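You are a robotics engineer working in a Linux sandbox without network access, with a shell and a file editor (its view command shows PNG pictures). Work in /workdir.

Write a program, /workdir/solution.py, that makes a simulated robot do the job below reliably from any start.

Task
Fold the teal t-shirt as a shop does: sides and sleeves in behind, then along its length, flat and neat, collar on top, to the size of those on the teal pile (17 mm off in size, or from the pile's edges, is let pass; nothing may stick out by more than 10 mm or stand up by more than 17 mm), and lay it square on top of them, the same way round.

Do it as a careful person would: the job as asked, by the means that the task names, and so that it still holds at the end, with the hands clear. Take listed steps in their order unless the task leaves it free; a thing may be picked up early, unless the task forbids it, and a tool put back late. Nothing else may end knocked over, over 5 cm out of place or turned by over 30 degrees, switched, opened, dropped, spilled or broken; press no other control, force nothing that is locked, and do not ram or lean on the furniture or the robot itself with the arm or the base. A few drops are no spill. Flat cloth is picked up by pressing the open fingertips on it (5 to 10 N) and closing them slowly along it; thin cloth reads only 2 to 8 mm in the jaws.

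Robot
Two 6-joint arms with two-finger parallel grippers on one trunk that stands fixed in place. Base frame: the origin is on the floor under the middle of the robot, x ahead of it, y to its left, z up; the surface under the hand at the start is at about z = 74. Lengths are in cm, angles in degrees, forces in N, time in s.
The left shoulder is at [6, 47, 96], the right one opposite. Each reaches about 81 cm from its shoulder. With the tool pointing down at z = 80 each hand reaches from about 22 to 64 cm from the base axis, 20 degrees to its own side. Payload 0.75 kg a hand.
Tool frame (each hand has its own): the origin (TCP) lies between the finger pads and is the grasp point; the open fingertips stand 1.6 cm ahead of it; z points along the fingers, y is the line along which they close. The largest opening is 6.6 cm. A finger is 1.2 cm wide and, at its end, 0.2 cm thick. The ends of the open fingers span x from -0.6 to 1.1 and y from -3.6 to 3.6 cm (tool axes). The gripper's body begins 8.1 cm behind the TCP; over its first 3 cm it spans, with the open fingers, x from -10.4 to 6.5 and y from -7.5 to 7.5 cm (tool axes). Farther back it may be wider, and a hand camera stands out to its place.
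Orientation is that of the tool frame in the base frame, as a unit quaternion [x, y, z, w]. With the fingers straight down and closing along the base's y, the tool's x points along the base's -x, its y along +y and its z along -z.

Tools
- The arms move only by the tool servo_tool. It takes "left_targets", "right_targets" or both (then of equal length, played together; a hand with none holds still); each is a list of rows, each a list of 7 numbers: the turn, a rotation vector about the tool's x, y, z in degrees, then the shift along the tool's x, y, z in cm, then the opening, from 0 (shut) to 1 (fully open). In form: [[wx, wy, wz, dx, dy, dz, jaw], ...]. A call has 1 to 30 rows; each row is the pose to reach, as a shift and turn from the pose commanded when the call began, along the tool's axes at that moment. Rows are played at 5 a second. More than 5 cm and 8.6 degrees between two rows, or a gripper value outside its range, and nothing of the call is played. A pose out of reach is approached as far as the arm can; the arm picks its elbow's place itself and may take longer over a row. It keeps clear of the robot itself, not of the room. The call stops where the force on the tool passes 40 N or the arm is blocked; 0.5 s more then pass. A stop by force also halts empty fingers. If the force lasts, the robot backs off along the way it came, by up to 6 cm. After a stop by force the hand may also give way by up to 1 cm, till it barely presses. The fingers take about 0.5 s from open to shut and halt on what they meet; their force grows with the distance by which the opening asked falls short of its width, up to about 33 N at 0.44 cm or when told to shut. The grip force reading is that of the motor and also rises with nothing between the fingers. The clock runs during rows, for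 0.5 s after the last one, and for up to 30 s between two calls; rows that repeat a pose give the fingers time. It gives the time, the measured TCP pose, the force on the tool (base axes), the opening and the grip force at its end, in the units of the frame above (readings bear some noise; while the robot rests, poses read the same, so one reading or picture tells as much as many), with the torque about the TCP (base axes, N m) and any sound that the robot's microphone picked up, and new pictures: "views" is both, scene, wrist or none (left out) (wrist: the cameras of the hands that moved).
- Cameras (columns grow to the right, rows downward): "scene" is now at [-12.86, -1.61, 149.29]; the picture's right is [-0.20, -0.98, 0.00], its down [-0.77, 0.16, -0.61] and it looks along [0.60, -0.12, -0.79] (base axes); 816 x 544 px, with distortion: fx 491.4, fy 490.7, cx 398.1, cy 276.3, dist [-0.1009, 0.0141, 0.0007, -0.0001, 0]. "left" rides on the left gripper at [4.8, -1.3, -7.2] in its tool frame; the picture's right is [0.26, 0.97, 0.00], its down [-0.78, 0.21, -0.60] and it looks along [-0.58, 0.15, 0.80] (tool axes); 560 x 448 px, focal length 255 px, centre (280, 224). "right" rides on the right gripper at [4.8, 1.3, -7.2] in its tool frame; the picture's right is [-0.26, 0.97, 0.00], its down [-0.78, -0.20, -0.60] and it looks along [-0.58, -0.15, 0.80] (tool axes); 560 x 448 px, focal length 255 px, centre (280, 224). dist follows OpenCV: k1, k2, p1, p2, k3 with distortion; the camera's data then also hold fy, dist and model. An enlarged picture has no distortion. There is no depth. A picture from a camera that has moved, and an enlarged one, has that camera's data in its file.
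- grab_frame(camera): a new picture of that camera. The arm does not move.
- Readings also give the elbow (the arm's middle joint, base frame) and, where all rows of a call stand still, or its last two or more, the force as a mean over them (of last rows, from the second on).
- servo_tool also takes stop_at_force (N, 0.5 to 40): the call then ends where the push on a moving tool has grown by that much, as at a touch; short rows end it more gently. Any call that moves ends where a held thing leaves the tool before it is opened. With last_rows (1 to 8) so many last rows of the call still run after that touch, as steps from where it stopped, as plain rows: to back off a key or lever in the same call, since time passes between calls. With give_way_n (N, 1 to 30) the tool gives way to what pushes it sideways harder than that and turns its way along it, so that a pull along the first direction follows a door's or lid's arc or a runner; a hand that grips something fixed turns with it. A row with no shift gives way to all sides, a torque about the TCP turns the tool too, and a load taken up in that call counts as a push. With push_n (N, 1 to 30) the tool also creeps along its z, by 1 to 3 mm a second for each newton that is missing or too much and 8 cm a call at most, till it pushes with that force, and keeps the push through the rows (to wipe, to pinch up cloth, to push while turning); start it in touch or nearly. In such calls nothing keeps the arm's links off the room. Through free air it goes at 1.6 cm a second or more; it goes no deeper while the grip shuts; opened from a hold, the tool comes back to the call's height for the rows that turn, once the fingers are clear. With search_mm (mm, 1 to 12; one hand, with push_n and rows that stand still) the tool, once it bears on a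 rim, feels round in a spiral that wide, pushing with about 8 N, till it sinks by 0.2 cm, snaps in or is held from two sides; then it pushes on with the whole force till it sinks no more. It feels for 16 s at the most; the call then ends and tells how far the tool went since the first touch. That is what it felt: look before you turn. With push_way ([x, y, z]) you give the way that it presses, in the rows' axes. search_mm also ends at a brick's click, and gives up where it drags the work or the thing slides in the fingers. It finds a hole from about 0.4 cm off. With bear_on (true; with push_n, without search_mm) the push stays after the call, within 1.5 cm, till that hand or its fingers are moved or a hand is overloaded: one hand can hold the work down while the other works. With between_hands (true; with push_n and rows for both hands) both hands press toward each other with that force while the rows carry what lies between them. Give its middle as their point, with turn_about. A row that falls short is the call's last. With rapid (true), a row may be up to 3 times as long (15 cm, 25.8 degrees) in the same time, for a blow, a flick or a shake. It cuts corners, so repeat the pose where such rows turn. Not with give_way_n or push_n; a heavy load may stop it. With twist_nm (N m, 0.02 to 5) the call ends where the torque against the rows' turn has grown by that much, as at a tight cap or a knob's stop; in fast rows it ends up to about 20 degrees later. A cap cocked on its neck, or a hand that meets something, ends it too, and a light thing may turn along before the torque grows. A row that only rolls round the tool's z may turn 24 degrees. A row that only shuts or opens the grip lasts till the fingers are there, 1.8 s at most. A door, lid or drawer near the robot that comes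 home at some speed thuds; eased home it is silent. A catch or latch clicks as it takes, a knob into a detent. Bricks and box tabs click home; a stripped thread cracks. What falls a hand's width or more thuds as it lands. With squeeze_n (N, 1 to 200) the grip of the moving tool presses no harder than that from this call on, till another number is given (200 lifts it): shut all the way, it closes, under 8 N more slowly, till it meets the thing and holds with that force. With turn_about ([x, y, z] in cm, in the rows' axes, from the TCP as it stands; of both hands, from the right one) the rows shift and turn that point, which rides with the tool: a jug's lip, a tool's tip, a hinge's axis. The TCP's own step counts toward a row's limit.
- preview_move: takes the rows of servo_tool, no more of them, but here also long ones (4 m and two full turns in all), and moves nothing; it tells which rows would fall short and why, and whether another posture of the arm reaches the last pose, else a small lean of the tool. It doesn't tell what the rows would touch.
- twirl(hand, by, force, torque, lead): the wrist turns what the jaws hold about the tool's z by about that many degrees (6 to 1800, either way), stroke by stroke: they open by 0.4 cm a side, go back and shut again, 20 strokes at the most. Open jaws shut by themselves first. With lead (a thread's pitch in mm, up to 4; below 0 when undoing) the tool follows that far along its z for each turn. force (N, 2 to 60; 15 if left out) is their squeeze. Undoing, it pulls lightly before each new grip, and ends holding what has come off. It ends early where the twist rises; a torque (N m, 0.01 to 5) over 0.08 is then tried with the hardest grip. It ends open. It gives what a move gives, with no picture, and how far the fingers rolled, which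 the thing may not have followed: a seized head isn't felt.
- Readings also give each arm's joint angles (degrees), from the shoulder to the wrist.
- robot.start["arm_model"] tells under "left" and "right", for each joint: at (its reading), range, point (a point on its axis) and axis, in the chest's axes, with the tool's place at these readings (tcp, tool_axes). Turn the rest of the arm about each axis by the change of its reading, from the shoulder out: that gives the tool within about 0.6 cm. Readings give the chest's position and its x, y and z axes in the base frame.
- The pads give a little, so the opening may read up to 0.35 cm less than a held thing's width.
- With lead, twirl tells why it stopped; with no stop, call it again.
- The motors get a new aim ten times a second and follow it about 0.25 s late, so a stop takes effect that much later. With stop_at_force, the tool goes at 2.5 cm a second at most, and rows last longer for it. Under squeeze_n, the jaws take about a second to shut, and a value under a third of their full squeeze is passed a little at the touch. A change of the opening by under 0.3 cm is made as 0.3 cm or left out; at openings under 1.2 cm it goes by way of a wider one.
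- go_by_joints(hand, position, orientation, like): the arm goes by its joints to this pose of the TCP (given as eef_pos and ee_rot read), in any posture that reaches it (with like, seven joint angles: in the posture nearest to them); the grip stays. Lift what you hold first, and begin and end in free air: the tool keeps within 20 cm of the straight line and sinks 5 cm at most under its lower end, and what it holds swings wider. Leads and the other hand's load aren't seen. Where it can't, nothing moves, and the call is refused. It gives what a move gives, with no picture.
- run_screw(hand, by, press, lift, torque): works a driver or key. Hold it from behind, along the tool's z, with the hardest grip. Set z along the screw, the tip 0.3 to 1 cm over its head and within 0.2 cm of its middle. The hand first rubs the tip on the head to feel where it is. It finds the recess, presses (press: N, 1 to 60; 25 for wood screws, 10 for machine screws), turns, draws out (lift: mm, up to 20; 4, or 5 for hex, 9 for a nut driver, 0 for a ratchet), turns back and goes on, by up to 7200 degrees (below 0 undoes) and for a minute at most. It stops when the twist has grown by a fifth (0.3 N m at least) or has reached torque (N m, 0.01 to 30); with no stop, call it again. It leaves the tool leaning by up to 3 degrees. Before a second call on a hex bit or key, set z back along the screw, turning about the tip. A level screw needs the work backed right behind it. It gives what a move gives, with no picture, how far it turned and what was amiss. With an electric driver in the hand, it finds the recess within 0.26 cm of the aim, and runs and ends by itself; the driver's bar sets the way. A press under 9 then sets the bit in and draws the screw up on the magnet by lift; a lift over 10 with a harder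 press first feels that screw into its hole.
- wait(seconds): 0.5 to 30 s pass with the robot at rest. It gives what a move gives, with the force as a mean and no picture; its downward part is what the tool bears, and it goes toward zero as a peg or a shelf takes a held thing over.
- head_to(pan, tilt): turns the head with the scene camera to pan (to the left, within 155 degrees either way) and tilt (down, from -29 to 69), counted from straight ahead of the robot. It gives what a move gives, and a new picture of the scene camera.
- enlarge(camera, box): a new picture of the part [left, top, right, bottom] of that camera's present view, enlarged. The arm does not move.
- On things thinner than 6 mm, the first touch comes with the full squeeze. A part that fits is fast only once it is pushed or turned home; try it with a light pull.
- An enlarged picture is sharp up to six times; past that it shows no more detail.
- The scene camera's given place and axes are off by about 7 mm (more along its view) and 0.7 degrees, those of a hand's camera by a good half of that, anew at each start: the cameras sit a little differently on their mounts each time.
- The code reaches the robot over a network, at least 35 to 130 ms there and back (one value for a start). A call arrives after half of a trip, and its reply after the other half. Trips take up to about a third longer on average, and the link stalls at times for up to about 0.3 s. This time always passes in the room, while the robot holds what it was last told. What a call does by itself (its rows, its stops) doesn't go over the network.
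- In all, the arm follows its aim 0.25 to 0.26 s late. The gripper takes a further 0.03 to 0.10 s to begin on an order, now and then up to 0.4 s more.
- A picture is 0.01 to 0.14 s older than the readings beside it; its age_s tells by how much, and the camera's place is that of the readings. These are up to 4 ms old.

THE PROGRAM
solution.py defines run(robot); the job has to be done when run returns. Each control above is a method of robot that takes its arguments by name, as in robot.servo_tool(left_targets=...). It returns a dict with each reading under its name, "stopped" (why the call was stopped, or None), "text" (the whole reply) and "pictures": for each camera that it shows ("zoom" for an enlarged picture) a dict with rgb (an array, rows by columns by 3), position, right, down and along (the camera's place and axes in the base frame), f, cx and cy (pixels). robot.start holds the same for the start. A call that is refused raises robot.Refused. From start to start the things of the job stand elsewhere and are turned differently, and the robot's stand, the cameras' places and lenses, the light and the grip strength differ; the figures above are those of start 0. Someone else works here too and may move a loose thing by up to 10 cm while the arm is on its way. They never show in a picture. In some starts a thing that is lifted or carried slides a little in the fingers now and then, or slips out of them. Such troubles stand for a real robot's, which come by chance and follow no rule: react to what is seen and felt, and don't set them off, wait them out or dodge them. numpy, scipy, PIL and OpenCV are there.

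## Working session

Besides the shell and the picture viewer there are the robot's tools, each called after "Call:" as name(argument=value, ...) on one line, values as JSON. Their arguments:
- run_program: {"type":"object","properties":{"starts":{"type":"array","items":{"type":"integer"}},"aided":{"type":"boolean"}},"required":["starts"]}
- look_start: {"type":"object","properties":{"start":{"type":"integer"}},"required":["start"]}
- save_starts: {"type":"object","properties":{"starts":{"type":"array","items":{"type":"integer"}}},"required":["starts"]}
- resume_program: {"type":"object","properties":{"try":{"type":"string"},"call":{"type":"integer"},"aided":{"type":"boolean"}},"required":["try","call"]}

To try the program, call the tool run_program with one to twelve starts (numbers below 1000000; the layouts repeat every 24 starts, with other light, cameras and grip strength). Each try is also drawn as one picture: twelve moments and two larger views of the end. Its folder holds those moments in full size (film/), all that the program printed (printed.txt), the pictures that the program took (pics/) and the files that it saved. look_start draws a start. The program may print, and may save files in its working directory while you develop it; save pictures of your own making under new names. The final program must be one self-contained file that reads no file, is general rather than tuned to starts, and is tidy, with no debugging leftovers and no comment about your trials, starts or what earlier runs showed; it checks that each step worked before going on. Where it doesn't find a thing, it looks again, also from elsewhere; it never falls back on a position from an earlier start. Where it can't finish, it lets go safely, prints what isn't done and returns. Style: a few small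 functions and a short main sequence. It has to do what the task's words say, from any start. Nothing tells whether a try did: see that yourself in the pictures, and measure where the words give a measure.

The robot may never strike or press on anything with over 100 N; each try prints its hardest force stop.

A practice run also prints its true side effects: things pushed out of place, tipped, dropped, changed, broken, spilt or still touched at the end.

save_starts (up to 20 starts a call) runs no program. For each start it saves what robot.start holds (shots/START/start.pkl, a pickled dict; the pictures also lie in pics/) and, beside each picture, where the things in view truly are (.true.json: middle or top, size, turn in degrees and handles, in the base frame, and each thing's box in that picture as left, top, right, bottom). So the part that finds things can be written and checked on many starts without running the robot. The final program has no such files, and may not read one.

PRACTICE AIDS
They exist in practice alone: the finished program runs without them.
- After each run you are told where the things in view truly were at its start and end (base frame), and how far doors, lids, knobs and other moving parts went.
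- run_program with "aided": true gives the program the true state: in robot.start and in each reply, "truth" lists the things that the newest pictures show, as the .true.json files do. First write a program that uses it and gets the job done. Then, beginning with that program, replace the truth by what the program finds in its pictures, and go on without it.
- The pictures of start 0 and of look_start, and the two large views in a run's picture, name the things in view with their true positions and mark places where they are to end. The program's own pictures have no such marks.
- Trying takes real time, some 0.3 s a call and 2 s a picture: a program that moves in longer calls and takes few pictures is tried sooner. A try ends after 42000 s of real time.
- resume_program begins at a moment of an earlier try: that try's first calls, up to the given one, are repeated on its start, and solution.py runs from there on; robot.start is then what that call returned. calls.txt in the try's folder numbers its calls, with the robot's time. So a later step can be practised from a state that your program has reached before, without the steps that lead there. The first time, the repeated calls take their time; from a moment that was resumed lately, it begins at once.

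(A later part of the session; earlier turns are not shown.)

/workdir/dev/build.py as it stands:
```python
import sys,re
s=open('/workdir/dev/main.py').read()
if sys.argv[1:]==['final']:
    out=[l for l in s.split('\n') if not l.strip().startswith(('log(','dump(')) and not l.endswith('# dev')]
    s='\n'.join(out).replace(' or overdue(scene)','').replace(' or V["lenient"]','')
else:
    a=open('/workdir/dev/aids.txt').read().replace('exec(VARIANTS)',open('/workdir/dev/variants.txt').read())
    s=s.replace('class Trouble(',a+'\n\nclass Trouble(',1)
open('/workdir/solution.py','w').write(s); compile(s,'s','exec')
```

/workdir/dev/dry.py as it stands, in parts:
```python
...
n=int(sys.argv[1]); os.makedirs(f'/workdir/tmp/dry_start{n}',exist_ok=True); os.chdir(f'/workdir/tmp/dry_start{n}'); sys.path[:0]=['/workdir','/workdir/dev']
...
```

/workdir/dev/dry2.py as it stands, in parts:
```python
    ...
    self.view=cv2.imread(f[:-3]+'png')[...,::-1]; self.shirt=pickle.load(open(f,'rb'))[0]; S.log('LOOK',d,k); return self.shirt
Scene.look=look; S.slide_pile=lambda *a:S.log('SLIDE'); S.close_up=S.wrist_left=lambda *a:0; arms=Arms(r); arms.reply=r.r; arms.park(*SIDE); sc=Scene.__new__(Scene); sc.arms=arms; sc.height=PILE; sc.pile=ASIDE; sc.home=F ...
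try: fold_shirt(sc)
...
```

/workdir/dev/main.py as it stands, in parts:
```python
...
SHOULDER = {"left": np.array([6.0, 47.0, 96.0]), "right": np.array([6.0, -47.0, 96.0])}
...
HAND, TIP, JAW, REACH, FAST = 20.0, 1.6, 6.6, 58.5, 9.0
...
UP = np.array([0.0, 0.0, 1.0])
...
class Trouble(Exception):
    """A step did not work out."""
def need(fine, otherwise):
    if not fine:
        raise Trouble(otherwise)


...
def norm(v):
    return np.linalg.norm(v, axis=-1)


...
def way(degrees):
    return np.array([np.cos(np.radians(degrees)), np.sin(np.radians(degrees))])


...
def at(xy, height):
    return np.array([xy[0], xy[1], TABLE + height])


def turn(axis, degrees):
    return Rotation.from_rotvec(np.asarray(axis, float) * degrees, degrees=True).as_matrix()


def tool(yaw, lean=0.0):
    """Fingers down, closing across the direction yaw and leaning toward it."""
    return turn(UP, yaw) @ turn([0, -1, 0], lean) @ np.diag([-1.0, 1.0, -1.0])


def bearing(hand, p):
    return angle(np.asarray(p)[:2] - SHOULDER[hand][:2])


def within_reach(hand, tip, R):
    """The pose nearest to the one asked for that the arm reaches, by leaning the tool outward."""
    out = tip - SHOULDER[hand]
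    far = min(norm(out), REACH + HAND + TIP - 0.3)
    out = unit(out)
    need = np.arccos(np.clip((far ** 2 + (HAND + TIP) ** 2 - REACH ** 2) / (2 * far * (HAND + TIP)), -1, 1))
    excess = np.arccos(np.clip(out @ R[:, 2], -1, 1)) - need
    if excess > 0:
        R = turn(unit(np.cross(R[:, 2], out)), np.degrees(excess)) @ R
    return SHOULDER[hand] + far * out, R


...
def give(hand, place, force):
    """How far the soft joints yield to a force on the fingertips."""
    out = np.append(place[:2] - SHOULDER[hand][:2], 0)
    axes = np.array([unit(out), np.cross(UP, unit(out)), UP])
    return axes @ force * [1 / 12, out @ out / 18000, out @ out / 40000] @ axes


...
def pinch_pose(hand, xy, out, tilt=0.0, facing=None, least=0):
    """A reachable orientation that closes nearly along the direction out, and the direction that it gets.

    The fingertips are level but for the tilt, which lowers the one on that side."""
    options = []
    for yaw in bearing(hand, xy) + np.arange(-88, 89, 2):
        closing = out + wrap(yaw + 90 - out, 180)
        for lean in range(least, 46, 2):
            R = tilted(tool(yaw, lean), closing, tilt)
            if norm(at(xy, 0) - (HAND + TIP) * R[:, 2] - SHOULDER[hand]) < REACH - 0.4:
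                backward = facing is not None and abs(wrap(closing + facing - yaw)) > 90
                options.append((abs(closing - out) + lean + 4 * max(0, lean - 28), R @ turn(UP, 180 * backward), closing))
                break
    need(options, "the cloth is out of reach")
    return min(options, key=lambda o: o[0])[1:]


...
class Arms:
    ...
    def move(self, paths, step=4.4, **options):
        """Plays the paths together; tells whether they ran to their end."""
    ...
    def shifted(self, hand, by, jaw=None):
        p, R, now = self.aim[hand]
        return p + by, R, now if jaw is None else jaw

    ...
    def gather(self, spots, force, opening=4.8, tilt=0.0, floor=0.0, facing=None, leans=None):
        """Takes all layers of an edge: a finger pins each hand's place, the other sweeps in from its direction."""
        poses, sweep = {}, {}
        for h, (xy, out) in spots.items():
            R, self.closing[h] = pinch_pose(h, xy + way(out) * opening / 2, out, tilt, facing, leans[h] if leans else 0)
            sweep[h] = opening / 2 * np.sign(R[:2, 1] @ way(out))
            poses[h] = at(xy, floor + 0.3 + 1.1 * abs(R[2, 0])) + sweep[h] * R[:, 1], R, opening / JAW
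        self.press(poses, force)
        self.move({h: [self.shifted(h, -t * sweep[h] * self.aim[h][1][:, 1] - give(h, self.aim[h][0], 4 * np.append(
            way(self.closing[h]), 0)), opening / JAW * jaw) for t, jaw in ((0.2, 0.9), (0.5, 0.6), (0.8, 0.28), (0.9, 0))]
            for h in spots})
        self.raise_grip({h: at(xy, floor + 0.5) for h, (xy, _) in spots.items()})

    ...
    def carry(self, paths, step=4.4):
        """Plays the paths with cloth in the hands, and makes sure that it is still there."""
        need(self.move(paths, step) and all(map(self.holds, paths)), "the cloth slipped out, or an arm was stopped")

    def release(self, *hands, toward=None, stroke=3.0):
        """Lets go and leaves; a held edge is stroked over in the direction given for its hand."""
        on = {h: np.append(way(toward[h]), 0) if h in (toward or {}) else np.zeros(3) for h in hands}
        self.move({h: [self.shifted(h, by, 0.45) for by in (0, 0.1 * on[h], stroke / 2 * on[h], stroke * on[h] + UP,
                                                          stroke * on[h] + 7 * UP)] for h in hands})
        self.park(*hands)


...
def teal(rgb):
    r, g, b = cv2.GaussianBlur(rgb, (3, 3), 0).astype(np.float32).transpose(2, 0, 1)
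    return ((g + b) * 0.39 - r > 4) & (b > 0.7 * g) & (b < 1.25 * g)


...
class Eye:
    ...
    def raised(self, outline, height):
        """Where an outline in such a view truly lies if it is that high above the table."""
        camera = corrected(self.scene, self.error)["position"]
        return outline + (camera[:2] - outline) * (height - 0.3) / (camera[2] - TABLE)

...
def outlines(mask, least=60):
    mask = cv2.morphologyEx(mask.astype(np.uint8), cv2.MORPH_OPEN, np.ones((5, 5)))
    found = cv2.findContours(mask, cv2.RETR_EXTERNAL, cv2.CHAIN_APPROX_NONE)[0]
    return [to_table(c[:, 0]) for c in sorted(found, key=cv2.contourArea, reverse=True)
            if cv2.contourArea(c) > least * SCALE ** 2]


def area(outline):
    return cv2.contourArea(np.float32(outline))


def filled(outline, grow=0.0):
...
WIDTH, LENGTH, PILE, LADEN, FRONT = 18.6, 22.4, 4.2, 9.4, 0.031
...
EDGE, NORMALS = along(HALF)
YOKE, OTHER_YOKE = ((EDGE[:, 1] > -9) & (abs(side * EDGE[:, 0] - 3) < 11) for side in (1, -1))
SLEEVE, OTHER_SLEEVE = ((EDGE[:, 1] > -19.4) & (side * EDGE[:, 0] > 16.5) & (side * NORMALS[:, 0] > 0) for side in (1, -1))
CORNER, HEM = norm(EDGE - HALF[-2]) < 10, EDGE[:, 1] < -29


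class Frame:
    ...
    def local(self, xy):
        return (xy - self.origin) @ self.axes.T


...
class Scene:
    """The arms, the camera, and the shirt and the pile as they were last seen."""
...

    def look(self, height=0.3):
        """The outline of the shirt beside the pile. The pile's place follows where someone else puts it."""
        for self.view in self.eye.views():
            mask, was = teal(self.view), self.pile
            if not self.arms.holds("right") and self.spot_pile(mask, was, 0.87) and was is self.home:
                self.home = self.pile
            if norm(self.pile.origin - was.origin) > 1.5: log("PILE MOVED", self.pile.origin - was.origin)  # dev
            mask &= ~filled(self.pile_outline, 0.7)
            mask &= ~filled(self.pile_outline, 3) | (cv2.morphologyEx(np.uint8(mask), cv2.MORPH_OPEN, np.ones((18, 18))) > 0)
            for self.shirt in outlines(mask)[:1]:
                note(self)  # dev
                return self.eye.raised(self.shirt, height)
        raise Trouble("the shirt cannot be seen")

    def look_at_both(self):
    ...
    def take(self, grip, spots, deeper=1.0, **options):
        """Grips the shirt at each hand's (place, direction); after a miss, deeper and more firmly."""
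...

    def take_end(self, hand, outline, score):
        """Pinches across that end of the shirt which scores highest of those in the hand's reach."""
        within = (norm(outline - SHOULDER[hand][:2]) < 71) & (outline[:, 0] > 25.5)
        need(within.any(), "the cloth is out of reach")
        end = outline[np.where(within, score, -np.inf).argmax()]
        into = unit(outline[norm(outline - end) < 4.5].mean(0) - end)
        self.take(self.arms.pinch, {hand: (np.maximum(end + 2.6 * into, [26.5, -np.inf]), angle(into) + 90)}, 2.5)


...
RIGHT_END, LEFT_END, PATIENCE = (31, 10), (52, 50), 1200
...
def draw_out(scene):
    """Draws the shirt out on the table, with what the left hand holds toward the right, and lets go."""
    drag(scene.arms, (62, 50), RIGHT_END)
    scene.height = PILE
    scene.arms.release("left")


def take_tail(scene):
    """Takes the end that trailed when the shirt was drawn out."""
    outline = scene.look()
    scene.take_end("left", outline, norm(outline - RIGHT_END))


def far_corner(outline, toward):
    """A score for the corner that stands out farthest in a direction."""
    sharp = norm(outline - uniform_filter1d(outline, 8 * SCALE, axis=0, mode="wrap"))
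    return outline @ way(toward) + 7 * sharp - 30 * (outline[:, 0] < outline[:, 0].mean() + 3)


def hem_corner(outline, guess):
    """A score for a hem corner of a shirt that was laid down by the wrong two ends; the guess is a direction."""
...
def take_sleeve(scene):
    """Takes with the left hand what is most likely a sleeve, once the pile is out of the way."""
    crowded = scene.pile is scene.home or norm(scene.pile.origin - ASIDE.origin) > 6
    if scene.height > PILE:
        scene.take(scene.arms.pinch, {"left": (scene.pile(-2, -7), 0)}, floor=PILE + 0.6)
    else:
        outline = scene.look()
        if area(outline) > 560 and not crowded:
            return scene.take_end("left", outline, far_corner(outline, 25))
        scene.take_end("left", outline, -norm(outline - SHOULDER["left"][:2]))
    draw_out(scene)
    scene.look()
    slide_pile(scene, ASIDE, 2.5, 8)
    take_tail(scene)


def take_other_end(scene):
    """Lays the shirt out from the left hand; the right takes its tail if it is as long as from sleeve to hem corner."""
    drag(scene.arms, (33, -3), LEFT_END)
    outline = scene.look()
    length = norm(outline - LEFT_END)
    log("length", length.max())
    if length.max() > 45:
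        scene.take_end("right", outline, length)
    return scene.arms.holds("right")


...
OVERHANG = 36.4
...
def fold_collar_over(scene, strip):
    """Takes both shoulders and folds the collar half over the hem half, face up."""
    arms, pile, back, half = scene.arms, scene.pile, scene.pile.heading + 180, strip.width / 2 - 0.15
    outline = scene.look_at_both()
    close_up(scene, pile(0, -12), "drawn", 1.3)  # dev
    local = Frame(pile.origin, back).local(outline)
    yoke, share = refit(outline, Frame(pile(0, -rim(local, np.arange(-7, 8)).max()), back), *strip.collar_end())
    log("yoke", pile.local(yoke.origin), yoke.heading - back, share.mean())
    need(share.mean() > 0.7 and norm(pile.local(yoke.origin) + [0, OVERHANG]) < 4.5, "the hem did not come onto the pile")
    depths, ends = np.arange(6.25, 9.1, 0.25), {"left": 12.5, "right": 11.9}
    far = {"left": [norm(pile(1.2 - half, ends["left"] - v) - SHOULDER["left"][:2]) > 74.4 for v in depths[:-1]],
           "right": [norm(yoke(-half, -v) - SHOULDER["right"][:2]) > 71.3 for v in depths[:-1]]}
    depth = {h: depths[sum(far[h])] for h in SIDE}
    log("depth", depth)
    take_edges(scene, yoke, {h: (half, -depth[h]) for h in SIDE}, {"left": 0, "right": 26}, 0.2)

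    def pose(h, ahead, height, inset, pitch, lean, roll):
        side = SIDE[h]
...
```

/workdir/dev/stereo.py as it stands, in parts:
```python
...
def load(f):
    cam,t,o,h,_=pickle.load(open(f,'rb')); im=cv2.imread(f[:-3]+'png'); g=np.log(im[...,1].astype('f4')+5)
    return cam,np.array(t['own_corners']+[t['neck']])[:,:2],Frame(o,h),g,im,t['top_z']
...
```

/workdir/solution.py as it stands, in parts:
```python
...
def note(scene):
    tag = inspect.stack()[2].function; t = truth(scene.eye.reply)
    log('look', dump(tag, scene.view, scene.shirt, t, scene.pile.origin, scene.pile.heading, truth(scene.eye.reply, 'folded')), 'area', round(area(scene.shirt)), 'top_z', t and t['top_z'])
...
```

```bash
cd /workdir; python3 - <<'E'
s=open('dev/main.py').read()
def rep(a,b,n=1):
    global s
    assert s.count(a)==n,(a,s.count(a)); s=s.replace(a,b)
rep('''    def look(self, height=0.3):
        """The outline of the shirt beside the pile. The pile's place follows where someone else puts it."""
''','''    def spot_shirt(self):
        """Takes note of the shirt if it shows beside the pile. The pile's place follows where someone else puts it."""
''')
rep('''            mask &= ~filled(self.pile_outline, 3) | (cv2.morphologyEx(np.uint8(mask), cv2.MORPH_OPEN, np.ones((18, 18))) > 0)
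            for self.shirt in outlines(mask)[:1]:
                note(self)  # dev
                return self.eye.raised(self.shirt, height)
        raise Trouble("the shirt cannot be seen")
''','''            broad = cv2.morphologyEx(np.uint8(mask), cv2.MORPH_OPEN, np.ones((18, 18))) > 0
            for self.shirt in outlines(mask & (broad | ~filled(self.pile_outline, 3)), 120)[:1]:
                note(self)  # dev
                return True
        return False

    def look(self, height=0.3):
        """The outline of the shirt beside the pile."""
        need(self.spot_shirt(), "the shirt cannot be seen")
        return self.eye.raised(self.shirt, height)
''')
rep('''    if scene.height > PILE:
        scene.take(scene.arms.pinch, {"left": (scene.pile(-2, -7), 0)}, floor=PILE + 0.6)
    else:
        outline = scene.look()
        if area(outline) > 560 and not crowded:
            return scene.take_end("left", outline, far_corner(outline, 25))
        scene.take_end("left", outline, -norm(outline - SHOULDER["left"][:2]))
''','''    if scene.height > PILE or not scene.spot_shirt():
        scene.height = PILE
        scene.take(scene.arms.pinch, {"left": (scene.pile(-2, -7), 0)}, floor=PILE + 0.6)
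    elif area(scene.shirt) > 560 and not crowded:
        return scene.take_end("left", far_corner(scene.shirt, 25))
    else:
        scene.take_end("left", -norm(scene.shirt - SHOULDER["left"][:2]))
''')
rep("    scene.height = PILE\n    scene.arms.release(\"left\")\n","    scene.arms.release(\"left\")\n")
rep('''    def take_end(self, hand, outline, score):
        """Pinches across that end of the shirt which scores highest of those in the hand's reach."""
''','''    def take_end(self, hand, score):
        """Pinches across that point of the shirt's outline which scores highest of those in the hand's reach."""
        outline = self.shirt
''')
rep('''    outline = scene.look()
    scene.take_end("left", outline, norm(outline - RIGHT_END))
''','''    scene.take_end("left", norm(scene.look() - RIGHT_END))
''')
rep('''    outline = scene.look()
    length = norm(outline - LEFT_END)
''','''    length = norm(scene.look() - LEFT_END)
''')
rep('scene.take_end("right", outline, length)','scene.take_end("right", length)')
rep('''        outline = scene.look()
        scene.take_end("left", outline, hem_corner(outline, guess))
''','''        scene.take_end("left", hem_corner(scene.look(), guess))
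''')
open('dev/main.py','w').write(s)
d=open('dev/dry2.py').read().replace("Scene.look=look;","Scene.look=look; Scene.spot_shirt=lambda s:look(s) is not None;")
open('dev/dry2.py','w').write(d)
a=open('dev/aids.txt').read().replace("tag = inspect.stack()[2].function;","tag = [f.function for f in inspect.stack()[2:] if f.function != 'look'][0];")
open('dev/aids.txt','w').write(a)
E
python3 - <<'E'
import pickle,glob,sys,numpy as np,cv2
a=[]
for f in glob.glob('/workdir/runs/03[1456]_*/03_*.pkl'):
    o=pickle.load(open(f,'rb'))[0]; a.append(round(cv2.contourArea(np.float32(o))))
print(sorted(a))
E
python3 dev/build.py final; awk 'length>120{print FILENAME": "FNR": "length}' solution.py; wc -l solution.py; sed -n '/^# -* scene/,/^# -* pile/p;/^# -* spreading/,/^def fold_over/p;/^def fold_sides/,/^OVERHANG/p;/^# -* main/,$p' solution.py
```

```text
[312, 321, 322, 325, 325, 326, 326, 326, 326, 328, 330, 330, 331, 331, 332, 332, 332, 333, 334, 336, 336, 336, 337, 337, 338, 339, 339, 340, 341, 341, 341, 341, 342, 342, 343, 343, 345, 346, 346, 347, 347, 348, 348, 349, 350, 351, 363, 369]
solution.py: 121: 122
solution.py: 249: 122
solution.py: 438: 123
solution.py: 625: 121
solution.py: 811: 122
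solution.py: 992: 121
solution.py: 1048: 122
1126 solution.py
# ------------------------------------------------------------------- scene

class Scene:
    """The arms, the camera, and the shirt and the pile as they were last seen."""

    def __init__(self, robot, arms):
        self.arms, self.eye, self.height = arms, Eye(robot), PILE
        self.eye.calibrate(arms)
        for view in self.eye.views():
            found = sorted(pieces(teal(view))[:2], key=squareness)
            if len(found) == 2:
                self.shirt, self.pile_outline = found
                self.pile = self.home = rectangle(self.eye.raised(self.pile_outline, PILE / 2))
                return
        raise Trouble("the shirt and the pile cannot be told apart")

    def spot_pile(self, mask, guess, square):
        """Takes note of the pile if it shows whole near the guess."""
        for seen in outlines(mask, 360):
            outline = self.eye.raised(seen, self.height / 2)
            frame = rectangle(outline, guess.heading if self.height > PILE else None)
            if area(outline) < 370 + 35 * self.height and squareness(outline) > square:
                if norm(frame.origin - guess.origin) < 15 or self.height == PILE and squareness(outline) > 0.88:
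                    self.pile, self.pile_outline = frame, seen
                    return True
        return False

    def find_pile(self, guess):
        for view in self.eye.views():
            mask = teal(view)
            if (self.spot_pile(mask, guess, 0.8 if self.height == PILE else 0.68)
                    or self.spot_pile(mask & ~filled(self.shirt, 0.8), guess, 0.75)):
                return self.pile
        raise Trouble("the pile cannot be made out")

    def spot_shirt(self):
        """Takes note of the shirt if it shows beside the pile. The pile's place follows where someone else puts it."""
        for self.view in self.eye.views():
            mask, was = teal(self.view), self.pile
            if not self.arms.holds("right") and self.spot_pile(mask, was, 0.87) and was is self.home:
                self.home = self.pile
            mask &= ~filled(self.pile_outline, 0.7)
            broad = cv2.morphologyEx(np.uint8(mask), cv2.MORPH_OPEN, np.ones((18, 18))) > 0
            for self.shirt in outlines(mask & (broad | ~filled(self.pile_outline, 3)), 120)[:1]:
                return True
        return False

    def look(self, height=0.3):
        """The outline of the shirt beside the pile."""
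        need(self.spot_shirt(), "the shirt cannot be seen")
        return self.eye.raised(self.shirt, height)

    def look_at_both(self):
        """The outline of the pile together with the shirt that lies on it."""
        for self.view in self.eye.views():
            for self.shirt in sorted(outlines(teal(self.view), 300), key=lambda o: norm(o - self.pile.origin).min())[:1]:
                return self.eye.raised(self.shirt, 0.6)
        raise Trouble("the shirt cannot be seen")

    def take(self, grip, spots, deeper=1.0, **options):
        """Grips the shirt at each hand's (place, direction); after a miss, deeper and more firmly."""
        for force in (7, 9.5, 12):
            grip(spots, force, **options)
            spots = {h: (xy + deeper * unit(self.shirt.mean(0) - xy), closing)
                     for h, (xy, closing) in spots.items() if not self.arms.holds(h, 0.09)}
            if not spots:
                return
            self.arms.move({h: [self.arms.shifted(h, by * UP, 0.7) for by in (0, 6)] for h in spots})
        raise Trouble("the fingers miss the cloth")

    def take_end(self, hand, score):
        """Pinches across that point of the shirt's outline which scores highest of those in the hand's reach."""
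        outline = self.shirt
        within = (norm(outline - SHOULDER[hand][:2]) < 71) & (outline[:, 0] > 25.5)
        need(within.any(), "the cloth is out of reach")
        end = outline[np.where(within, score, -np.inf).argmax()]
        into = unit(outline[norm(outline - end) < 4.5].mean(0) - end)
        self.take(self.arms.pinch, {hand: (np.maximum(end + 2.6 * into, [26.5, -np.inf]), angle(into) + 90)}, 2.5)


# -------------------------------------------------------------------- pile
# --------------------------------------------------------------- spreading

RIGHT_END, LEFT_END, PATIENCE = (31, 10), (52, 50), 1200


def let_go(arms):
    """Clears the hands away; the last one to hold the shirt puts it down on the table."""
    for hand in sorted(("right", "left"), key=arms.holds):
        xy = (42, 28) if hand == "left" else (38, 12)
        if list(filter(arms.holds, SIDE)) == [hand] and arms.aim[hand][0][2] > TABLE + 10:
            arms.move({hand: [(at(xy, 9), tool(bearing(hand, xy)), 0)]})
        if norm(arms.place(hand) - PARK[hand][:2]) > 5:
            arms.release(hand)


def drag(arms, start, end):
    """Lets the shirt hang from the left hand over the start and lays it out from there to the end."""
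    top = at(start, 54), tool(bearing("left", start), 45), 0
    low = end - 8 * unit(np.subtract(end, start))
    arms.carry({"left": [arms.shifted("left", 12 * UP), top, top]})
    arms.carry({"left": [(at(low, 6), tool(bearing("left", low), 10), 0), (at(end, 2.5), tool(bearing("left", end)), 0)]})


def lay(arms, top, end, span, heights, shake=True):
    """Lets the shirt hang taut between both hands and lays it down toward the robot, its other face up.

    Top and end are the right hand's x and y, and the direction to the left hand.
    The shirt hangs at the first of the heights, and the laying begins at the second."""
    top, end = np.array(top, float), np.array(end, float)
    yaw = {h: arms.yaw(h) - angle(arms.place("left") - arms.place("right")) for h in SIDE}

    def pose(hand, t, z):
        *right, line = top + t * (end - top)
        xy = right + span * way(line) * (hand == "left")
        return at(xy, z), upright(hand, xy, yaw[hand] + line, line + 90, 18), 0

    arms.carry({h: [arms.shifted(h, 10 * UP)] + 2 * [pose(h, 0, heights[0])] for h in SIDE})
    if shake:
        arms.carry({h: [arms.shifted(h, z * UP) for z in 2 * (-9, -9, 1, 1) + (0,)] for h in SIDE}, 14)
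    arms.carry({h: [pose(h, t, z) for t, z in ((0.04, heights[1]), (0.86, 4.5), (1, 1.5))] for h in SIDE}, 3.6)


def draw_out(scene):
    """Draws the shirt out on the table, with what the left hand holds toward the right, and lets go."""
    drag(scene.arms, (62, 50), RIGHT_END)
    scene.arms.release("left")


def take_tail(scene):
    """Takes the end that trailed when the shirt was drawn out."""
    scene.take_end("left", norm(scene.look() - RIGHT_END))


def far_corner(outline, toward):
    """A score for the corner that stands out farthest in a direction."""
    sharp = norm(outline - uniform_filter1d(outline, 8 * SCALE, axis=0, mode="wrap"))
    return outline @ way(toward) + 7 * sharp - 30 * (outline[:, 0] < outline[:, 0].mean() + 3)


def hem_corner(outline, guess):
    """A score for a hem corner of a shirt that was laid down by the wrong two ends; the guess is a direction."""
    if match(outline, OTHER_YOKE | OTHER_SLEEVE, Frame((48, 13), -41), 11, 15)[1] > 0.85:
        return outline @ way(120)
    if match(outline, HEM, Frame((15.5, 23), 180), 10, 12)[1] > 0.78 and area(outline) > 880:
        return far_corner(outline, 35)
    return far_corner(outline, guess) if abs(guess) < 90 else outline @ way(guess)


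def take_sleeve(scene):
    """Takes with the left hand what is most likely a sleeve, once the pile is out of the way."""
    crowded = scene.pile is scene.home or norm(scene.pile.origin - ASIDE.origin) > 6
    if scene.height > PILE or not scene.spot_shirt():
        scene.height = PILE
        scene.take(scene.arms.pinch, {"left": (scene.pile(-2, -7), 0)}, floor=PILE + 0.6)
    elif area(scene.shirt) > 560 and not crowded:
        return scene.take_end("left", far_corner(scene.shirt, 25))
    else:
        scene.take_end("left", -norm(scene.shirt - SHOULDER["left"][:2]))
    draw_out(scene)
    scene.look()
    slide_pile(scene, ASIDE, 2.5, 8)
    take_tail(scene)


def take_other_end(scene):
    """Lays the shirt out from the left hand; the right takes its tail if it is as long as from sleeve to hem corner."""
    drag(scene.arms, (33, -3), LEFT_END)
    length = norm(scene.look() - LEFT_END)
    if length.max() > 45:
        scene.take_end("right", length)
    return scene.arms.holds("right")


def lay_slantwise(scene):
    """Lays the shirt down by its two ends; gives its yoke if they were a sleeve and the opposite hem corner."""
    arms = scene.arms
    lay(arms, (62, -1, 90), (29, 0, 86), np.clip(49.5, arms.apart() + 1.5, arms.apart() + 4), (44, 36))
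    arms.release("left")
    yoke, share = match(scene.look(), YOKE | SLEEVE, Frame((50, 37), 41), 11, 12)
    return yoke if share > 0.86 and yoke.heading > 30 else None


def turn_over(scene, yoke, hem=None):
    """Takes the shirt by its far shoulder and, unless that is held, the hem corner; lays it on its other face."""
    arms, spots = scene.arms, {"left": (yoke(12, -4.8), yoke.heading - 90)}
    scene.take(arms.pinch, dict(spots, right=(hem(14.3, -41.5), hem.heading - 90)) if hem else spots)
    lay(arms, (65, -3, 73), (27.5, 2, 81), np.clip(38.3, arms.apart() + 0.5, arms.apart() + 5), (42, 39))
    arms.release(*SIDE)


def spread(scene):
    """Hangs the shirt by one end after another till it opens, and lays it flat with its collar to the left."""
    take_sleeve(scene)
    for guess in cycle((-110, -110, 25, -110, 130)):
        yoke = take_other_end(scene) and lay_slantwise(scene)
        if yoke:
            return turn_over(scene, yoke)
        need(scene.arms.reply["time"] < PATIENCE, "the shirt does not open")
        let_go(scene.arms)
        scene.take_end("left", hem_corner(scene.look(), guess))
        draw_out(scene)
        take_tail(scene)


# ----------------------------------------------------------------- folding

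def fold_over(arms, goals, toward, lean, floor):
def fold_sides(scene):
    """Folds both sides and sleeves in behind. A shirt that lies face down, or is badly folded, is turned over first."""
    folded = False
    for left in range(6, -1, -1):
        outline = scene.look()
        shirt = FlatShirt(scene.view, outline)
        need(shirt.spread, "the shirt does not lie flat")
        if folded and shirt.neat and not shirt.face_up:
            break
        need(left, "the first side is not folded neatly")
        folded = shirt.face_up
        if folded:
            fold_first_side(scene, shirt)
        else:
            turn_over(scene, shirt.top, shirt.low)
    heading = fold_second_side(scene, shirt)
    strip = Strip(scene.look(0.6), heading)
    need(strip.neat, "the second side is not folded neatly")
    return strip


# ----------------------------------------------------------- onto the pile

OVERHANG = 36.4
# -------------------------------------------------------------------- main

def fold_shirt(scene):
    """Tries from the start till the shirt lies folded on the pile; tells whether it does."""
    for _ in range(20):
        try:
            spread(scene)
            strip = line_up(scene, fold_sides(scene))
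            draw_hem_onto_pile(scene, strip)
            fold_collar_over(scene, strip)
            pat_flat(scene)
            check_result(scene)
            return True
        except (Trouble, scene.arms.robot.Refused) as trouble:
            print(f"Letting go: {trouble}.")
            let_go(scene.arms)
        if scene.arms.reply["time"] > PATIENCE:
            break
    return False


def run(robot):
    arms = Arms(robot)
    try:
        arms.park(*SIDE)
        scene = Scene(robot, arms)
        print("The shirt lies folded on the pile." if fold_shirt(scene) else "Not done: the shirt is not folded.")
        if scene.height > PILE:
            push_pile_home(scene)
        else:
            slide_pile(scene, scene.home, 2.5, 17)
    except (Trouble, robot.Refused) as trouble:
        let_go(arms)
        print(f"Not done: {trouble}.")
```

```bash
cd /workdir; python3 - <<'E'
s=open('dev/main.py').read()
def rep(a,b,n=1):
    global s
    assert s.count(a)==n,(a,s.count(a)); s=s.replace(a,b)
rep('''                options.append((abs(closing - out) + lean + 4 * max(0, lean - 28), R @ turn(UP, 180 * backward), closing))
''','''                cost = abs(closing - out) + lean + 4 * max(0, lean - 28)
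                options.append((cost, R @ turn(UP, 180 * backward), closing))
''')
rep('''        self.move({h: [self.shifted(h, by, 0.45) for by in (0, 0.1 * on[h], stroke / 2 * on[h], stroke * on[h] + UP,
                                                          stroke * on[h] + 7 * UP)] for h in hands})
''','''        stops = (0, 0), (0.1, 0), (stroke / 2, 0), (stroke, 1), (stroke, 7)
        self.move({h: [self.shifted(h, far * on[h] + high * UP, 0.45) for far, high in stops] for h in hands})
''')
rep('''SLEEVE, OTHER_SLEEVE = ((EDGE[:, 1] > -19.4) & (side * EDGE[:, 0] > 16.5) & (side * NORMALS[:, 0] > 0) for side in (1, -1))
''','''SLEEVE, OTHER_SLEEVE = ((EDGE[:, 1] > -19.4) & (side * EDGE[:, 0] > 16.5) & (side * NORMALS[:, 0] > 0)
                        for side in (1, -1))
''')
rep('''            for self.shirt in sorted(outlines(teal(self.view), 300), key=lambda o: norm(o - self.pile.origin).min())[:1]:
''','''            found = outlines(teal(self.view), 300)
            if found:
                self.shirt = min(found, key=lambda outline: norm(outline - self.pile.origin).min())
''')
rep('''    arms.carry({"left": [(at(low, 6), tool(bearing("left", low), 10), 0), (at(end, 2.5), tool(bearing("left", end)), 0)]})
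''','''    arms.carry({"left": [(at(low, 6), tool(bearing("left", low), 10), 0),
                         (at(end, 2.5), tool(bearing("left", end)), 0)]})
''')
rep('''    need(share.mean() > 0.7 and norm(pile.local(yoke.origin) + [0, OVERHANG]) < 4.5, "the hem did not come onto the pile")
''','''    need(share.mean() > 0.7 and norm(pile.local(yoke.origin) + [0, OVERHANG]) < 4.5, "the hem is not on the pile")
''')
rep('''    need = np.arccos(np.clip((far ** 2''','''    most = np.arccos(np.clip((far ** 2''')
rep('''-1, 1)) - need
''','''-1, 1)) - most
''')
open('dev/main.py','w').write(s)
E
python3 dev/build.py final; awk 'length>120{print FNR": "$0}' solution.py
```

```text
250:             way(self.closing[h]), 0)), opening / JAW * jaw) for t, jaw in ((0.2, 0.9), (0.5, 0.6), (0.8, 0.28), (0.9, 0))]
997:         R, _ = pinch_pose(h, max(start(spot), goal(spot), key=lambda xy: norm(xy - SHOULDER[h][:2])), start.heading - 90)
```

```bash
cd /workdir; python3 - <<'E'
s=open('dev/main.py').read()
def rep(a,b,n=1):
    global s
    assert s.count(a)==n,(a,s.count(a)); s=s.replace(a,b)
rep('''        self.move({h: [self.shifted(h, -t * sweep[h] * self.aim[h][1][:, 1] - give(h, self.aim[h][0], 4 * np.append(
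            way(self.closing[h]), 0)), opening / JAW * jaw) for t, jaw in ((0.2, 0.9), (0.5, 0.6), (0.8, 0.28), (0.9, 0))]
            for h in spots})
''','''        lag = {h: give(h, self.aim[h][0], 4 * np.append(way(self.closing[h]), 0)) for h in spots}
        self.move({h: [self.shifted(h, -t * sweep[h] * self.aim[h][1][:, 1] - lag[h], opening / JAW * jaw)
                       for t, jaw in ((0.2, 0.9), (0.5, 0.6), (0.8, 0.28), (0.9, 0))] for h in spots})
''')
rep('''        R, _ = pinch_pose(h, max(start(spot), goal(spot), key=lambda xy: norm(xy - SHOULDER[h][:2])), start.heading - 90)
''','''        farthest = max(start(spot), goal(spot), key=lambda xy: norm(xy - SHOULDER[h][:2]))
        R, _ = pinch_pose(h, farthest, start.heading - 90)
''')
open('dev/main.py','w').write(s)
E
cp dev/main.py dev/main_037.py; python3 dev/build.py; python3 dev/dry.py 0 home | grep -a "!!\|time\|Let\|shirt\|Not" | cut -c1-120
python3 dev/dry2.py 0 036s121:08 036s121:09 036s121:09 036s121:10 036s121:11 035s118:09 035s119:06 035s119:07 035s119:08 035s119:18 034s101:06 034s101:07 034s101:08 035s116:22 034s101:09 034s101:10 034s101:11 035s118:15 035s116:06 035s116:07 035s116:08 035s116:08 035s114:06 035s114:07 035s114:08 035s114:09 035s113:12 035s113:13 | grep -a "!!\|TROUBLE\|first fold"
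python3 dev/build.py final; for n in 1 2 7; do python3 dev/dry.py $n home; done; grep -n "log(\|dump(\|# dev\|V\[\|overdue\|open(" solution.py; python3 - <<'E'
import ast,builtins,re
s=open('/workdir/solution.py').read(); t=ast.parse(s)
defs=[n.name for n in ast.walk(t) if isinstance(n,(ast.FunctionDef,ast.ClassDef))]+[x.id for n in t.body if isinstance(n,ast.Assign) for x in ast.walk(n.targets[0]) if isinstance(x,ast.Name)]+[a.name for n in t.body if isinstance(n,ast.ImportFrom) for a in n.names]
print('unused',[d for d in defs if len(re.findall(r'\b'+d+r'\b',s))<2])
bound={n.id for n in ast.walk(t) if isinstance(n,ast.Name) and isinstance(n.ctx,ast.Store)}|{n.arg for n in ast.walk(t) if isinstance(n,ast.arg)}|set(defs)|set(dir(builtins))|{'np','cv2','trouble'}
print('undefined',{n.id for n in ast.walk(t) if isinstance(n,ast.Name)}-bound)
E
```

```text
The shirt lies folded on the pile.
time 284.79999999999995
  t=191.2 | l [46.2 10.3  0.1] lean16 o4.80 | r [28.5 10.3 -0. ] lean16 o4.80 !!right PILE 1.8
  t=192.5 | l [43.6 10.2  0.1] lean16 o0.30 | r [31.4 10.2 -0.1] lean16 o0.30 !!right PILE 1.7
  t=199.8 | l [ 49.6 -14.5  12.8] lean54 o2.97 | r [ 29.  -14.6  12.8] lean18 o2.97 !!left PILE 2.2
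  t=208.2 | l [46.7 20.4  0.1] lean1 o4.80 | r [28.4 21.1  0.3] lean40 o4.80 !!right PLATE 2.1
  t=216.9 | l [ 47.5 -14.6   6.6] lean47 o0.30 | r [ 30.9 -15.3   6.6] lean41 o0.30 !!left PILE 1.1
  t=217.6 | l [ 47.5 -14.6   6.6] lean47 o0.30 | r [ 30.9 -15.3   6.6] lean41 o0.30 !!left PILE 1.1
  t=219.3 | l [ 50.1 -14.5  13.6] lean54 o2.97 | r [ 28.3 -15.4  13.6] lean41 o2.97 !!left PILE 0.4
[4|280] TROUBLE the shirt does not lie flat
[6|410] first fold [-8.79 -8.6 ] [8.4 8.5 8.6 8.7 8.8 8.9 8.8 8.8 8.7 8.6 8.8]
The shirt lies folded on the pile.
time 262.59999999999997
The shirt lies folded on the pile.
time 276.6
The shirt lies folded on the pile.
time 263.20000000000005
305:    light = np.log(np.maximum(picture["rgb"].max(2), 150 * teal(picture["rgb"])) + 10, dtype=np.float32)
503:    grey = map_coordinates(np.log(cv2.GaussianBlur(view[..., 1:].mean(2), (0, 0), 0.8) + 5), pixels.T[::-1], order=1).T
unused ['run', '__call__']
undefined set()
```

Call:
run_program(starts=[132,133,134,135,136,137,138,139,140,141,142,143], aided=false)

```text
start 132: the program ran to its end; ended at 381 s after 218 calls; force stops 0; side effects: none; picture: runs/037_start132/film.png
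truly, at the start (base frame, cm): teal t-shirt middle [43.4, -5.4, 76.2], its own corners (two of the hem, then the upper outer ends) [[38.3, -7.5, 74.3], [43.9, -4.9, 74.2], [46.5, -11.8, 74.1], [39.5, 6.2, 74.1]], the middle of its top edge [48.2, -2.1, 74.2], 22% lying open; folded teal t-shirt middle [49.0, -25.5, 77.1], turned -102.0 degrees; folded teal t-shirt middle [50.0, -25.7, 75.0], turned -104.0 degrees
truly, at the end (base frame, cm): teal t-shirt middle [47.1, -26.8, 79.4], its own corners (two of the hem, then the upper outer ends) [[56.3, -27.8, 79.0], [53.4, -34.4, 78.7], [41.6, -27.6, 78.6], [46.9, -22.5, 79.0]], the middle of its top edge [58.3, -31.4, 78.3], 30% lying open
truly, parts that move: brown carton back top flap turns from 90 (shut) to 0 (open) degrees: 0 at the start, 0 to 0 on the way, 0 at the end; brown carton right wall turns from 90 (shut) to 0 (open) degrees: 2 at the start, 2 to 2 on the way, 2 at the end; brown carton right bottom flap turns from 90 (shut) to 0 (open) degrees: -0 at the start, -0 to -0 on the way, -0 at the end; brown carton back wall turns from 90 (shut) to 0 (open) degrees: 178 at the start, 178 to 178 on the way, 178 at the end; brown carton back bottom flap turns from 90 (shut) to 0 (open) degrees: 0 at the start, 0 to 0 on the way, 0 at the end
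The shirt lies folded on the pile.

start 133: the program ran to its end; ended at 347 s after 200 calls; force stops 0; side effects: none; picture: runs/037_start133/film.png
truly, at the start (base frame, cm): teal t-shirt middle [50.0, 5.8, 76.2], its own corners (two of the hem, then the upper outer ends) [[44.5, 4.6, 74.3], [50.5, 6.2, 74.2], [51.8, -1.0, 74.1], [48.1, 17.9, 74.2]], the middle of its top edge [55.2, 8.2, 74.2], 22% lying open; folded teal t-shirt middle [55.5, -23.8, 77.1], turned -102.0 degrees; folded teal t-shirt middle [56.5, -24.0, 75.0], turned -105.0 degrees
truly, at the end (base frame, cm): teal t-shirt middle [53.6, -24.6, 79.3], its own corners (two of the hem, then the upper outer ends) [[63.2, -20.8, 79.2], [60.6, -31.6, 78.9], [49.9, -26.7, 78.8], [50.5, -16.8, 79.3]], the middle of its top edge [61.0, -28.3, 78.9], 30% lying open
The shirt lies folded on the pile.

start 134: the program ran to its end; ended at 341 s after 198 calls; force stops 1, the hardest at 40 N; side effects: none; picture: runs/037_start134/film.png
truly, at the start (base frame, cm): teal t-shirt middle [44.1, -0.5, 76.2], its own corners (two of the hem, then the upper outer ends) [[39.9, -4.3, 74.3], [44.3, 0.1, 74.2], [49.1, -5.5, 74.1], [36.4, 9.1, 74.2]], the middle of its top edge [47.4, 4.2, 74.2], 22% lying open; folded teal t-shirt middle [44.9, -25.2, 77.1], turned -104.0 degrees; folded teal t-shirt middle [45.9, -25.3, 75.0], turned -106.0 degrees
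truly, at the end (base frame, cm): teal t-shirt middle [43.9, -25.9, 79.3], its own corners (two of the hem, then the upper outer ends) [[52.2, -26.3, 79.1], [50.6, -31.6, 78.9], [43.2, -24.6, 80.0], [44.5, -20.8, 79.1]], the middle of its top edge [55.8, -30.5, 78.3], 31% lying open
The shirt lies folded on the pile.

start 135: the program ran to its end; ended at 343 s after 193 calls; force stops 0; side effects: none; picture: runs/037_start135/film.png
truly, at the start (base frame, cm): teal t-shirt middle [55.7, 6.9, 76.2], its own corners (two of the hem, then the upper outer ends) [[52.0, 2.7, 74.3], [55.8, 7.6, 74.2], [61.2, 2.5, 74.1], [47.0, 15.6, 74.2]], the middle of its top edge [58.5, 11.9, 74.2], 22% lying open; folded teal t-shirt middle [54.7, -14.6, 77.1], turned -118.0 degrees; folded teal t-shirt middle [55.6, -14.3, 75.0], turned -121.0 degrees
truly, at the end (base frame, cm): teal t-shirt middle [53.0, -13.6, 79.4], its own corners (two of the hem, then the upper outer ends) [[62.9, -13.2, 79.3], [59.4, -21.4, 78.9], [49.1, -13.5, 78.7], [52.9, -12.6, 79.2]], the middle of its top edge [64.3, -18.5, 78.3], 29% lying open
The shirt lies folded on the pile.

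start 136: the program ran to its end; ended at 368 s after 216 calls; force stops 1, the hardest at 40 N; side effects: none; picture: runs/037_start136/film.png
truly, at the start (base frame, cm): teal t-shirt middle [42.4, 6.3, 76.2], its own corners (two of the hem, then the upper outer ends) [[37.3, 4.2, 74.3], [42.9, 6.8, 74.2], [45.4, -0.1, 74.1], [38.6, 18.0, 74.1]], the middle of its top edge [47.2, 9.6, 74.2], 22% lying open; folded teal t-shirt middle [40.8, -31.3, 77.1], turned -84.0 degrees; folded teal t-shirt middle [42.0, -30.4, 75.0], turned -86.0 degrees
truly, at the end (base frame, cm): teal t-shirt middle [40.1, -31.9, 79.4], its own corners (two of the hem, then the upper outer ends) [[46.8, -23.5, 78.5], [46.6, -32.3, 79.3], [37.5, -34.6, 78.9], [36.4, -28.1, 79.9]], the middle of its top edge [52.3, -27.8, 78.3], 30% lying open
The shirt lies folded on the pile.

start 137: the program ran to its end; ended at 1141 s after 585 calls; force stops 0; side effects: none; picture: runs/037_start137/film.png
truly, at the start (base frame, cm): teal t-shirt middle [46.7, 12.3, 76.2], its own corners (two of the hem, then the upper outer ends) [[41.4, 10.7, 74.3], [47.2, 12.8, 74.2], [49.1, 5.7, 74.1], [44.0, 24.3, 74.1]], the middle of its top edge [51.8, 15.1, 74.2], 22% lying open; folded teal t-shirt middle [47.5, -25.6, 77.1], turned -104.0 degrees; folded teal t-shirt middle [48.5, -25.6, 75.0], turned -107.0 degrees
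truly, at the end (base frame, cm): teal t-shirt middle [48.8, -26.8, 79.4], its own corners (two of the hem, then the upper outer ends) [[60.5, -23.2, 79.5], [55.5, -32.4, 79.0], [44.8, -28.2, 79.2], [48.6, -21.1, 78.6]], the middle of its top edge [59.7, -32.6, 78.3], 31% lying open
Letting go: the fingers miss the cloth.
Letting go: the shirt does not lie flat.
The shirt lies folded on the pile.

start 138: the program ran to its end; ended at 352 s after 205 calls; force stops 0; side effects: none; picture: runs/037_start138/film.png
truly, at the start (base frame, cm): teal t-shirt middle [46.6, 13.2, 76.2], its own corners (two of the hem, then the upper outer ends) [[42.3, 9.8, 74.3], [46.9, 13.9, 74.2], [51.3, 8.0, 74.1], [39.6, 23.4, 74.2]], the middle of its top edge [50.2, 17.8, 74.2], 22% lying open; folded teal t-shirt middle [52.2, -17.7, 77.1], turned -102.0 degrees; folded teal t-shirt middle [53.2, -17.8, 75.0], turned -105.0 degrees
truly, at the end (base frame, cm): teal t-shirt middle [50.9, -18.5, 79.4], its own corners (two of the hem, then the upper outer ends) [[61.4, -15.6, 79.2], [59.5, -22.3, 78.8], [48.8, -17.0, 78.6], [46.8, -13.4, 79.7]], the middle of its top edge [62.9, -20.0, 78.3], 29% lying open
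The shirt lies folded on the pile.

start 139: the program ran to its end; ended at 335 s after 202 calls; force stops 0; side effects: none; picture: runs/037_start139/film.png
truly, at the start (base frame, cm): teal t-shirt middle [51.6, 6.7, 76.2], its own corners (two of the hem, then the upper outer ends) [[47.0, 3.5, 74.3], [51.9, 7.4, 74.2], [56.0, 1.3, 74.1], [45.1, 17.2, 74.2]], the middle of its top edge [55.4, 11.0, 74.2], 22% lying open; folded teal t-shirt middle [43.9, -29.7, 77.1], turned -101.0 degrees; folded teal t-shirt middle [44.9, -29.9, 75.0], turned -103.0 degrees
truly, at the end (base frame, cm): teal t-shirt middle [41.2, -30.1, 79.3], its own corners (two of the hem, then the upper outer ends) [[50.8, -30.0, 79.1], [47.8, -36.5, 78.9], [40.4, -28.7, 79.0], [40.1, -25.4, 79.1]], the middle of its top edge [53.0, -34.3, 78.3], 31% lying open
The shirt lies folded on the pile.

start 140: the program ran to its end; ended at 1233 s after 625 calls; force stops 0; side effects: none; picture: runs/037_start140/film.png
truly, at the start (base frame, cm): teal t-shirt middle [46.8, -10.6, 76.2], its own corners (two of the hem, then the upper outer ends) [[41.9, -13.3, 74.3], [47.2, -10.0, 74.2], [50.5, -16.6, 74.1], [41.7, 0.6, 74.1]], the middle of its top edge [51.2, -6.8, 74.2], 22% lying open; folded teal t-shirt middle [41.0, -39.8, 77.1], turned -89.0 degrees; folded teal t-shirt middle [42.0, -39.4, 75.0], turned -91.0 degrees
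truly, at the end (base frame, cm): teal t-shirt middle [42.8, 31.9, 75.4], its own corners (two of the hem, then the upper outer ends) [[42.9, 13.9, 75.6], [32.8, 10.7, 75.6], [49.1, 22.2, 74.2], [57.7, 43.6, 74.1]], the middle of its top edge [51.7, 48.0, 76.4], 38% lying open; brown carton right bottom flap middle [27.8, 85.0, 74.5], turned to -0.0 degrees (shut 90.0, open 0.0); brown carton back bottom flap middle [27.4, 88.0, 75.1], turned to 0.0 degrees (shut 90.0, open 0.0)
truly, parts that move: brown carton right bottom flap turns from 90 (shut) to 0 (open) degrees: -0 at the start, -0 to -0 on the way, -0 at the end; brown carton right wall turns from 90 (shut) to 0 (open) degrees: 2 at the start, 2 to 2 on the way, 2 at the end; brown carton back bottom flap turns from 90 (shut) to 0 (open) degrees: 0 at the start, 0 to 0 on the way, 0 at the end; brown carton back top flap turns from 90 (shut) to 0 (open) degrees: 0 at the start, 0 to 0 on the way, 0 at the end; brown carton back wall turns from 90 (shut) to 0 (open) degrees: 178 at the start, 178 to 178 on the way, 178 at the end
Letting go: the fingers miss the cloth.
Letting go: the shirt does not open.
Not done: the shirt is not folded.

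start 141: the program ran to its end; ended at 406 s after 239 calls; force stops 0; side effects: none; picture: runs/037_start141/film.png
truly, at the start (base frame, cm): teal t-shirt middle [45.4, -3.2, 76.2], its own corners (two of the hem, then the upper outer ends) [[40.5, -5.8, 74.3], [45.8, -2.6, 74.2], [49.0, -9.3, 74.1], [40.5, 8.0, 74.2]], the middle of its top edge [49.8, 0.5, 74.2], 22% lying open; folded teal t-shirt middle [42.4, -45.6, 77.1], turned -118.0 degrees; folded teal t-shirt middle [43.3, -45.2, 75.0], turned -121.0 degrees
truly, at the end (base frame, cm): teal t-shirt middle [41.1, -44.3, 79.4], its own corners (two of the hem, then the upper outer ends) [[51.3, -44.9, 79.1], [47.3, -49.7, 79.3], [39.0, -42.8, 79.0], [39.7, -41.1, 79.3]], the middle of its top edge [51.6, -50.0, 78.5], 30% lying open; brown carton right bottom flap middle [22.8, 85.0, 74.5], turned to -0.0 degrees (shut 90.0, open 0.0); folded teal t-shirt middle [42.1, -45.1, 77.1], turned -115.0 degrees; brown carton right wall middle [31.5, 85.0, 74.5], turned to 2.0 degrees (shut 90.0, open 0.0)
truly, parts that move: brown carton right bottom flap turns from 90 (shut) to 0 (open) degrees: -0 at the start, -0 to -0 on the way, -0 at the end; brown carton right wall turns from 90 (shut) to 0 (open) degrees: 2 at the start, 2 to 2 on the way, 2 at the end; brown carton back bottom flap turns from 90 (shut) to 0 (open) degrees: 0 at the start, 0 to 0 on the way, 0 at the end; brown carton back top flap turns from 90 (shut) to 0 (open) degrees: 0 at the start, 0 to 0 on the way, 0 at the end; brown carton back wall turns from 90 (shut) to 0 (open) degrees: 178 at the start, 178 to 178 on the way, 178 at the end
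Letting go: the shirt does not lie flat.
The shirt lies folded on the pile.

start 142: the program ran to its end; ended at 362 s after 206 calls; force stops 0; side effects: none; picture: runs/037_start142/film.png
truly, at the start (base frame, cm): teal t-shirt middle [39.5, 7.6, 76.2], its own corners (two of the hem, then the upper outer ends) [[34.1, 6.1, 74.3], [40.0, 8.1, 74.2], [41.8, 0.9, 74.1], [37.0, 19.6, 74.1]], the middle of its top edge [44.6, 10.3, 74.2], 22% lying open; folded teal t-shirt middle [52.6, -20.5, 77.1], turned -59.0 degrees; folded teal t-shirt middle [53.2, -20.0, 75.0], turned -62.0 degrees
truly, at the end (base frame, cm): teal t-shirt middle [49.9, -20.8, 79.4], its own corners (two of the hem, then the upper outer ends) [[56.0, -12.3, 78.8], [60.8, -23.6, 78.8], [47.2, -25.1, 78.6], [45.7, -15.9, 79.5]], the middle of its top edge [60.9, -15.8, 78.3], 30% lying open
The shirt lies folded on the pile.

start 143: the program ran to its end; ended at 442 s after 239 calls; force stops 0; side effects: none; picture: runs/037_start143/film.png
truly, at the start (base frame, cm): teal t-shirt middle [47.3, 6.5, 76.2], its own corners (two of the hem, then the upper outer ends) [[41.9, 5.0, 74.3], [47.8, 7.0, 74.2], [49.6, -0.2, 74.1], [44.7, 18.5, 74.1]], the middle of its top edge [52.4, 9.2, 74.2], 22% lying open; folded teal t-shirt middle [41.6, -23.8, 77.1], turned -120.0 degrees; folded teal t-shirt middle [42.4, -23.5, 75.0], turned -122.0 degrees
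truly, at the end (base frame, cm): teal t-shirt middle [41.0, -24.3, 79.4], its own corners (two of the hem, then the upper outer ends) [[51.3, -25.9, 79.2], [44.9, -32.7, 78.7], [39.6, -22.7, 78.7], [40.5, -17.7, 79.5]], the middle of its top edge [51.7, -31.6, 77.8], 31% lying open
The shirt lies folded on the pile.
```

```bash
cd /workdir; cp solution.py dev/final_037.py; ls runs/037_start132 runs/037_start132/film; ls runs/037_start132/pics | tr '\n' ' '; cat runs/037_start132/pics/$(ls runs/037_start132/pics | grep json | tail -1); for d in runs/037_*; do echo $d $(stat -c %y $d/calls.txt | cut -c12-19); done
```

```text
runs/037_start132:
calls.txt
film
film.png
pics
printed.txt
solution.py

runs/037_start132/film:
00_0s.png
01_20s.png
02_38s.png
03_64s.png
04_86s.png
05_108s.png
06_140s.png
07_171s.png
08_216s.png
09_267s.png
10_313s.png
11_381s.png
000_left.json 000_left.png 000_right.json 000_right.png 000_scene.json 000_scene.png 002_scene.json 002_scene.png 004_zoom.json 004_zoom.png 007_zoom.json 007_zoom.png 009_zoom.json 009_zoom.png 012_zoom.json 012_zoom.png 014_zoom.json 014_zoom.png 018_zoom.json 018_zoom.png 021_zoom.json 021_zoom.png 023_zoom.json 023_zoom.png 026_zoom.json 026_zoom.png 028_zoom.json 028_zoom.png 029_zoom.json 029_zoom.png 043_zoom.json 043_zoom.png 044_zoom.json 044_zoom.png 064_zoom.json 064_zoom.png 077_zoom.json 077_zoom.png 078_zoom.json 078_zoom.png 088_zoom.json 088_zoom.png 092_zoom.json 092_zoom.png 105_zoom.json 105_zoom.png 115_zoom.json 115_zoom.png 128_zoom.json 128_zoom.png 141_zoom.json 141_zoom.png 161_zoom.json 161_zoom.png 173_zoom.json 173_zoom.png 182_zoom.json 182_zoom.png 183_zoom.json 183_zoom.png 193_zoom.json 193_zoom.png 201_zoom.json 201_zoom.png 206_zoom.json 206_zoom.png 242_zoom.json 242_zoom.png 243_zoom.json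 243_zoom.png 250_zoom.json 250_zoom.png 256_zoom.json 256_zoom.png {"position": [-12.47, -0.01, 149.59], "right": [-0.001, -1.0, 0.0], "down": [-0.7658, 0.0008, -0.6431], "along": [0.6431, -0.0006, -0.7658], "f": 520.5, "cx": 404.1, "cy": 251.6, "age_s": 0.023}runs/037_start132 00:00:00
runs/037_start133 00:00:00
runs/037_start134 00:00:00
runs/037_start135 00:00:00
runs/037_start136 00:00:00
runs/037_start137 00:00:00
runs/037_start138 00:00:00
runs/037_start139 00:00:00
runs/037_start140 00:00:00
runs/037_start141 00:00:00
runs/037_start142 00:00:00
runs/037_start143 00:00:00
```

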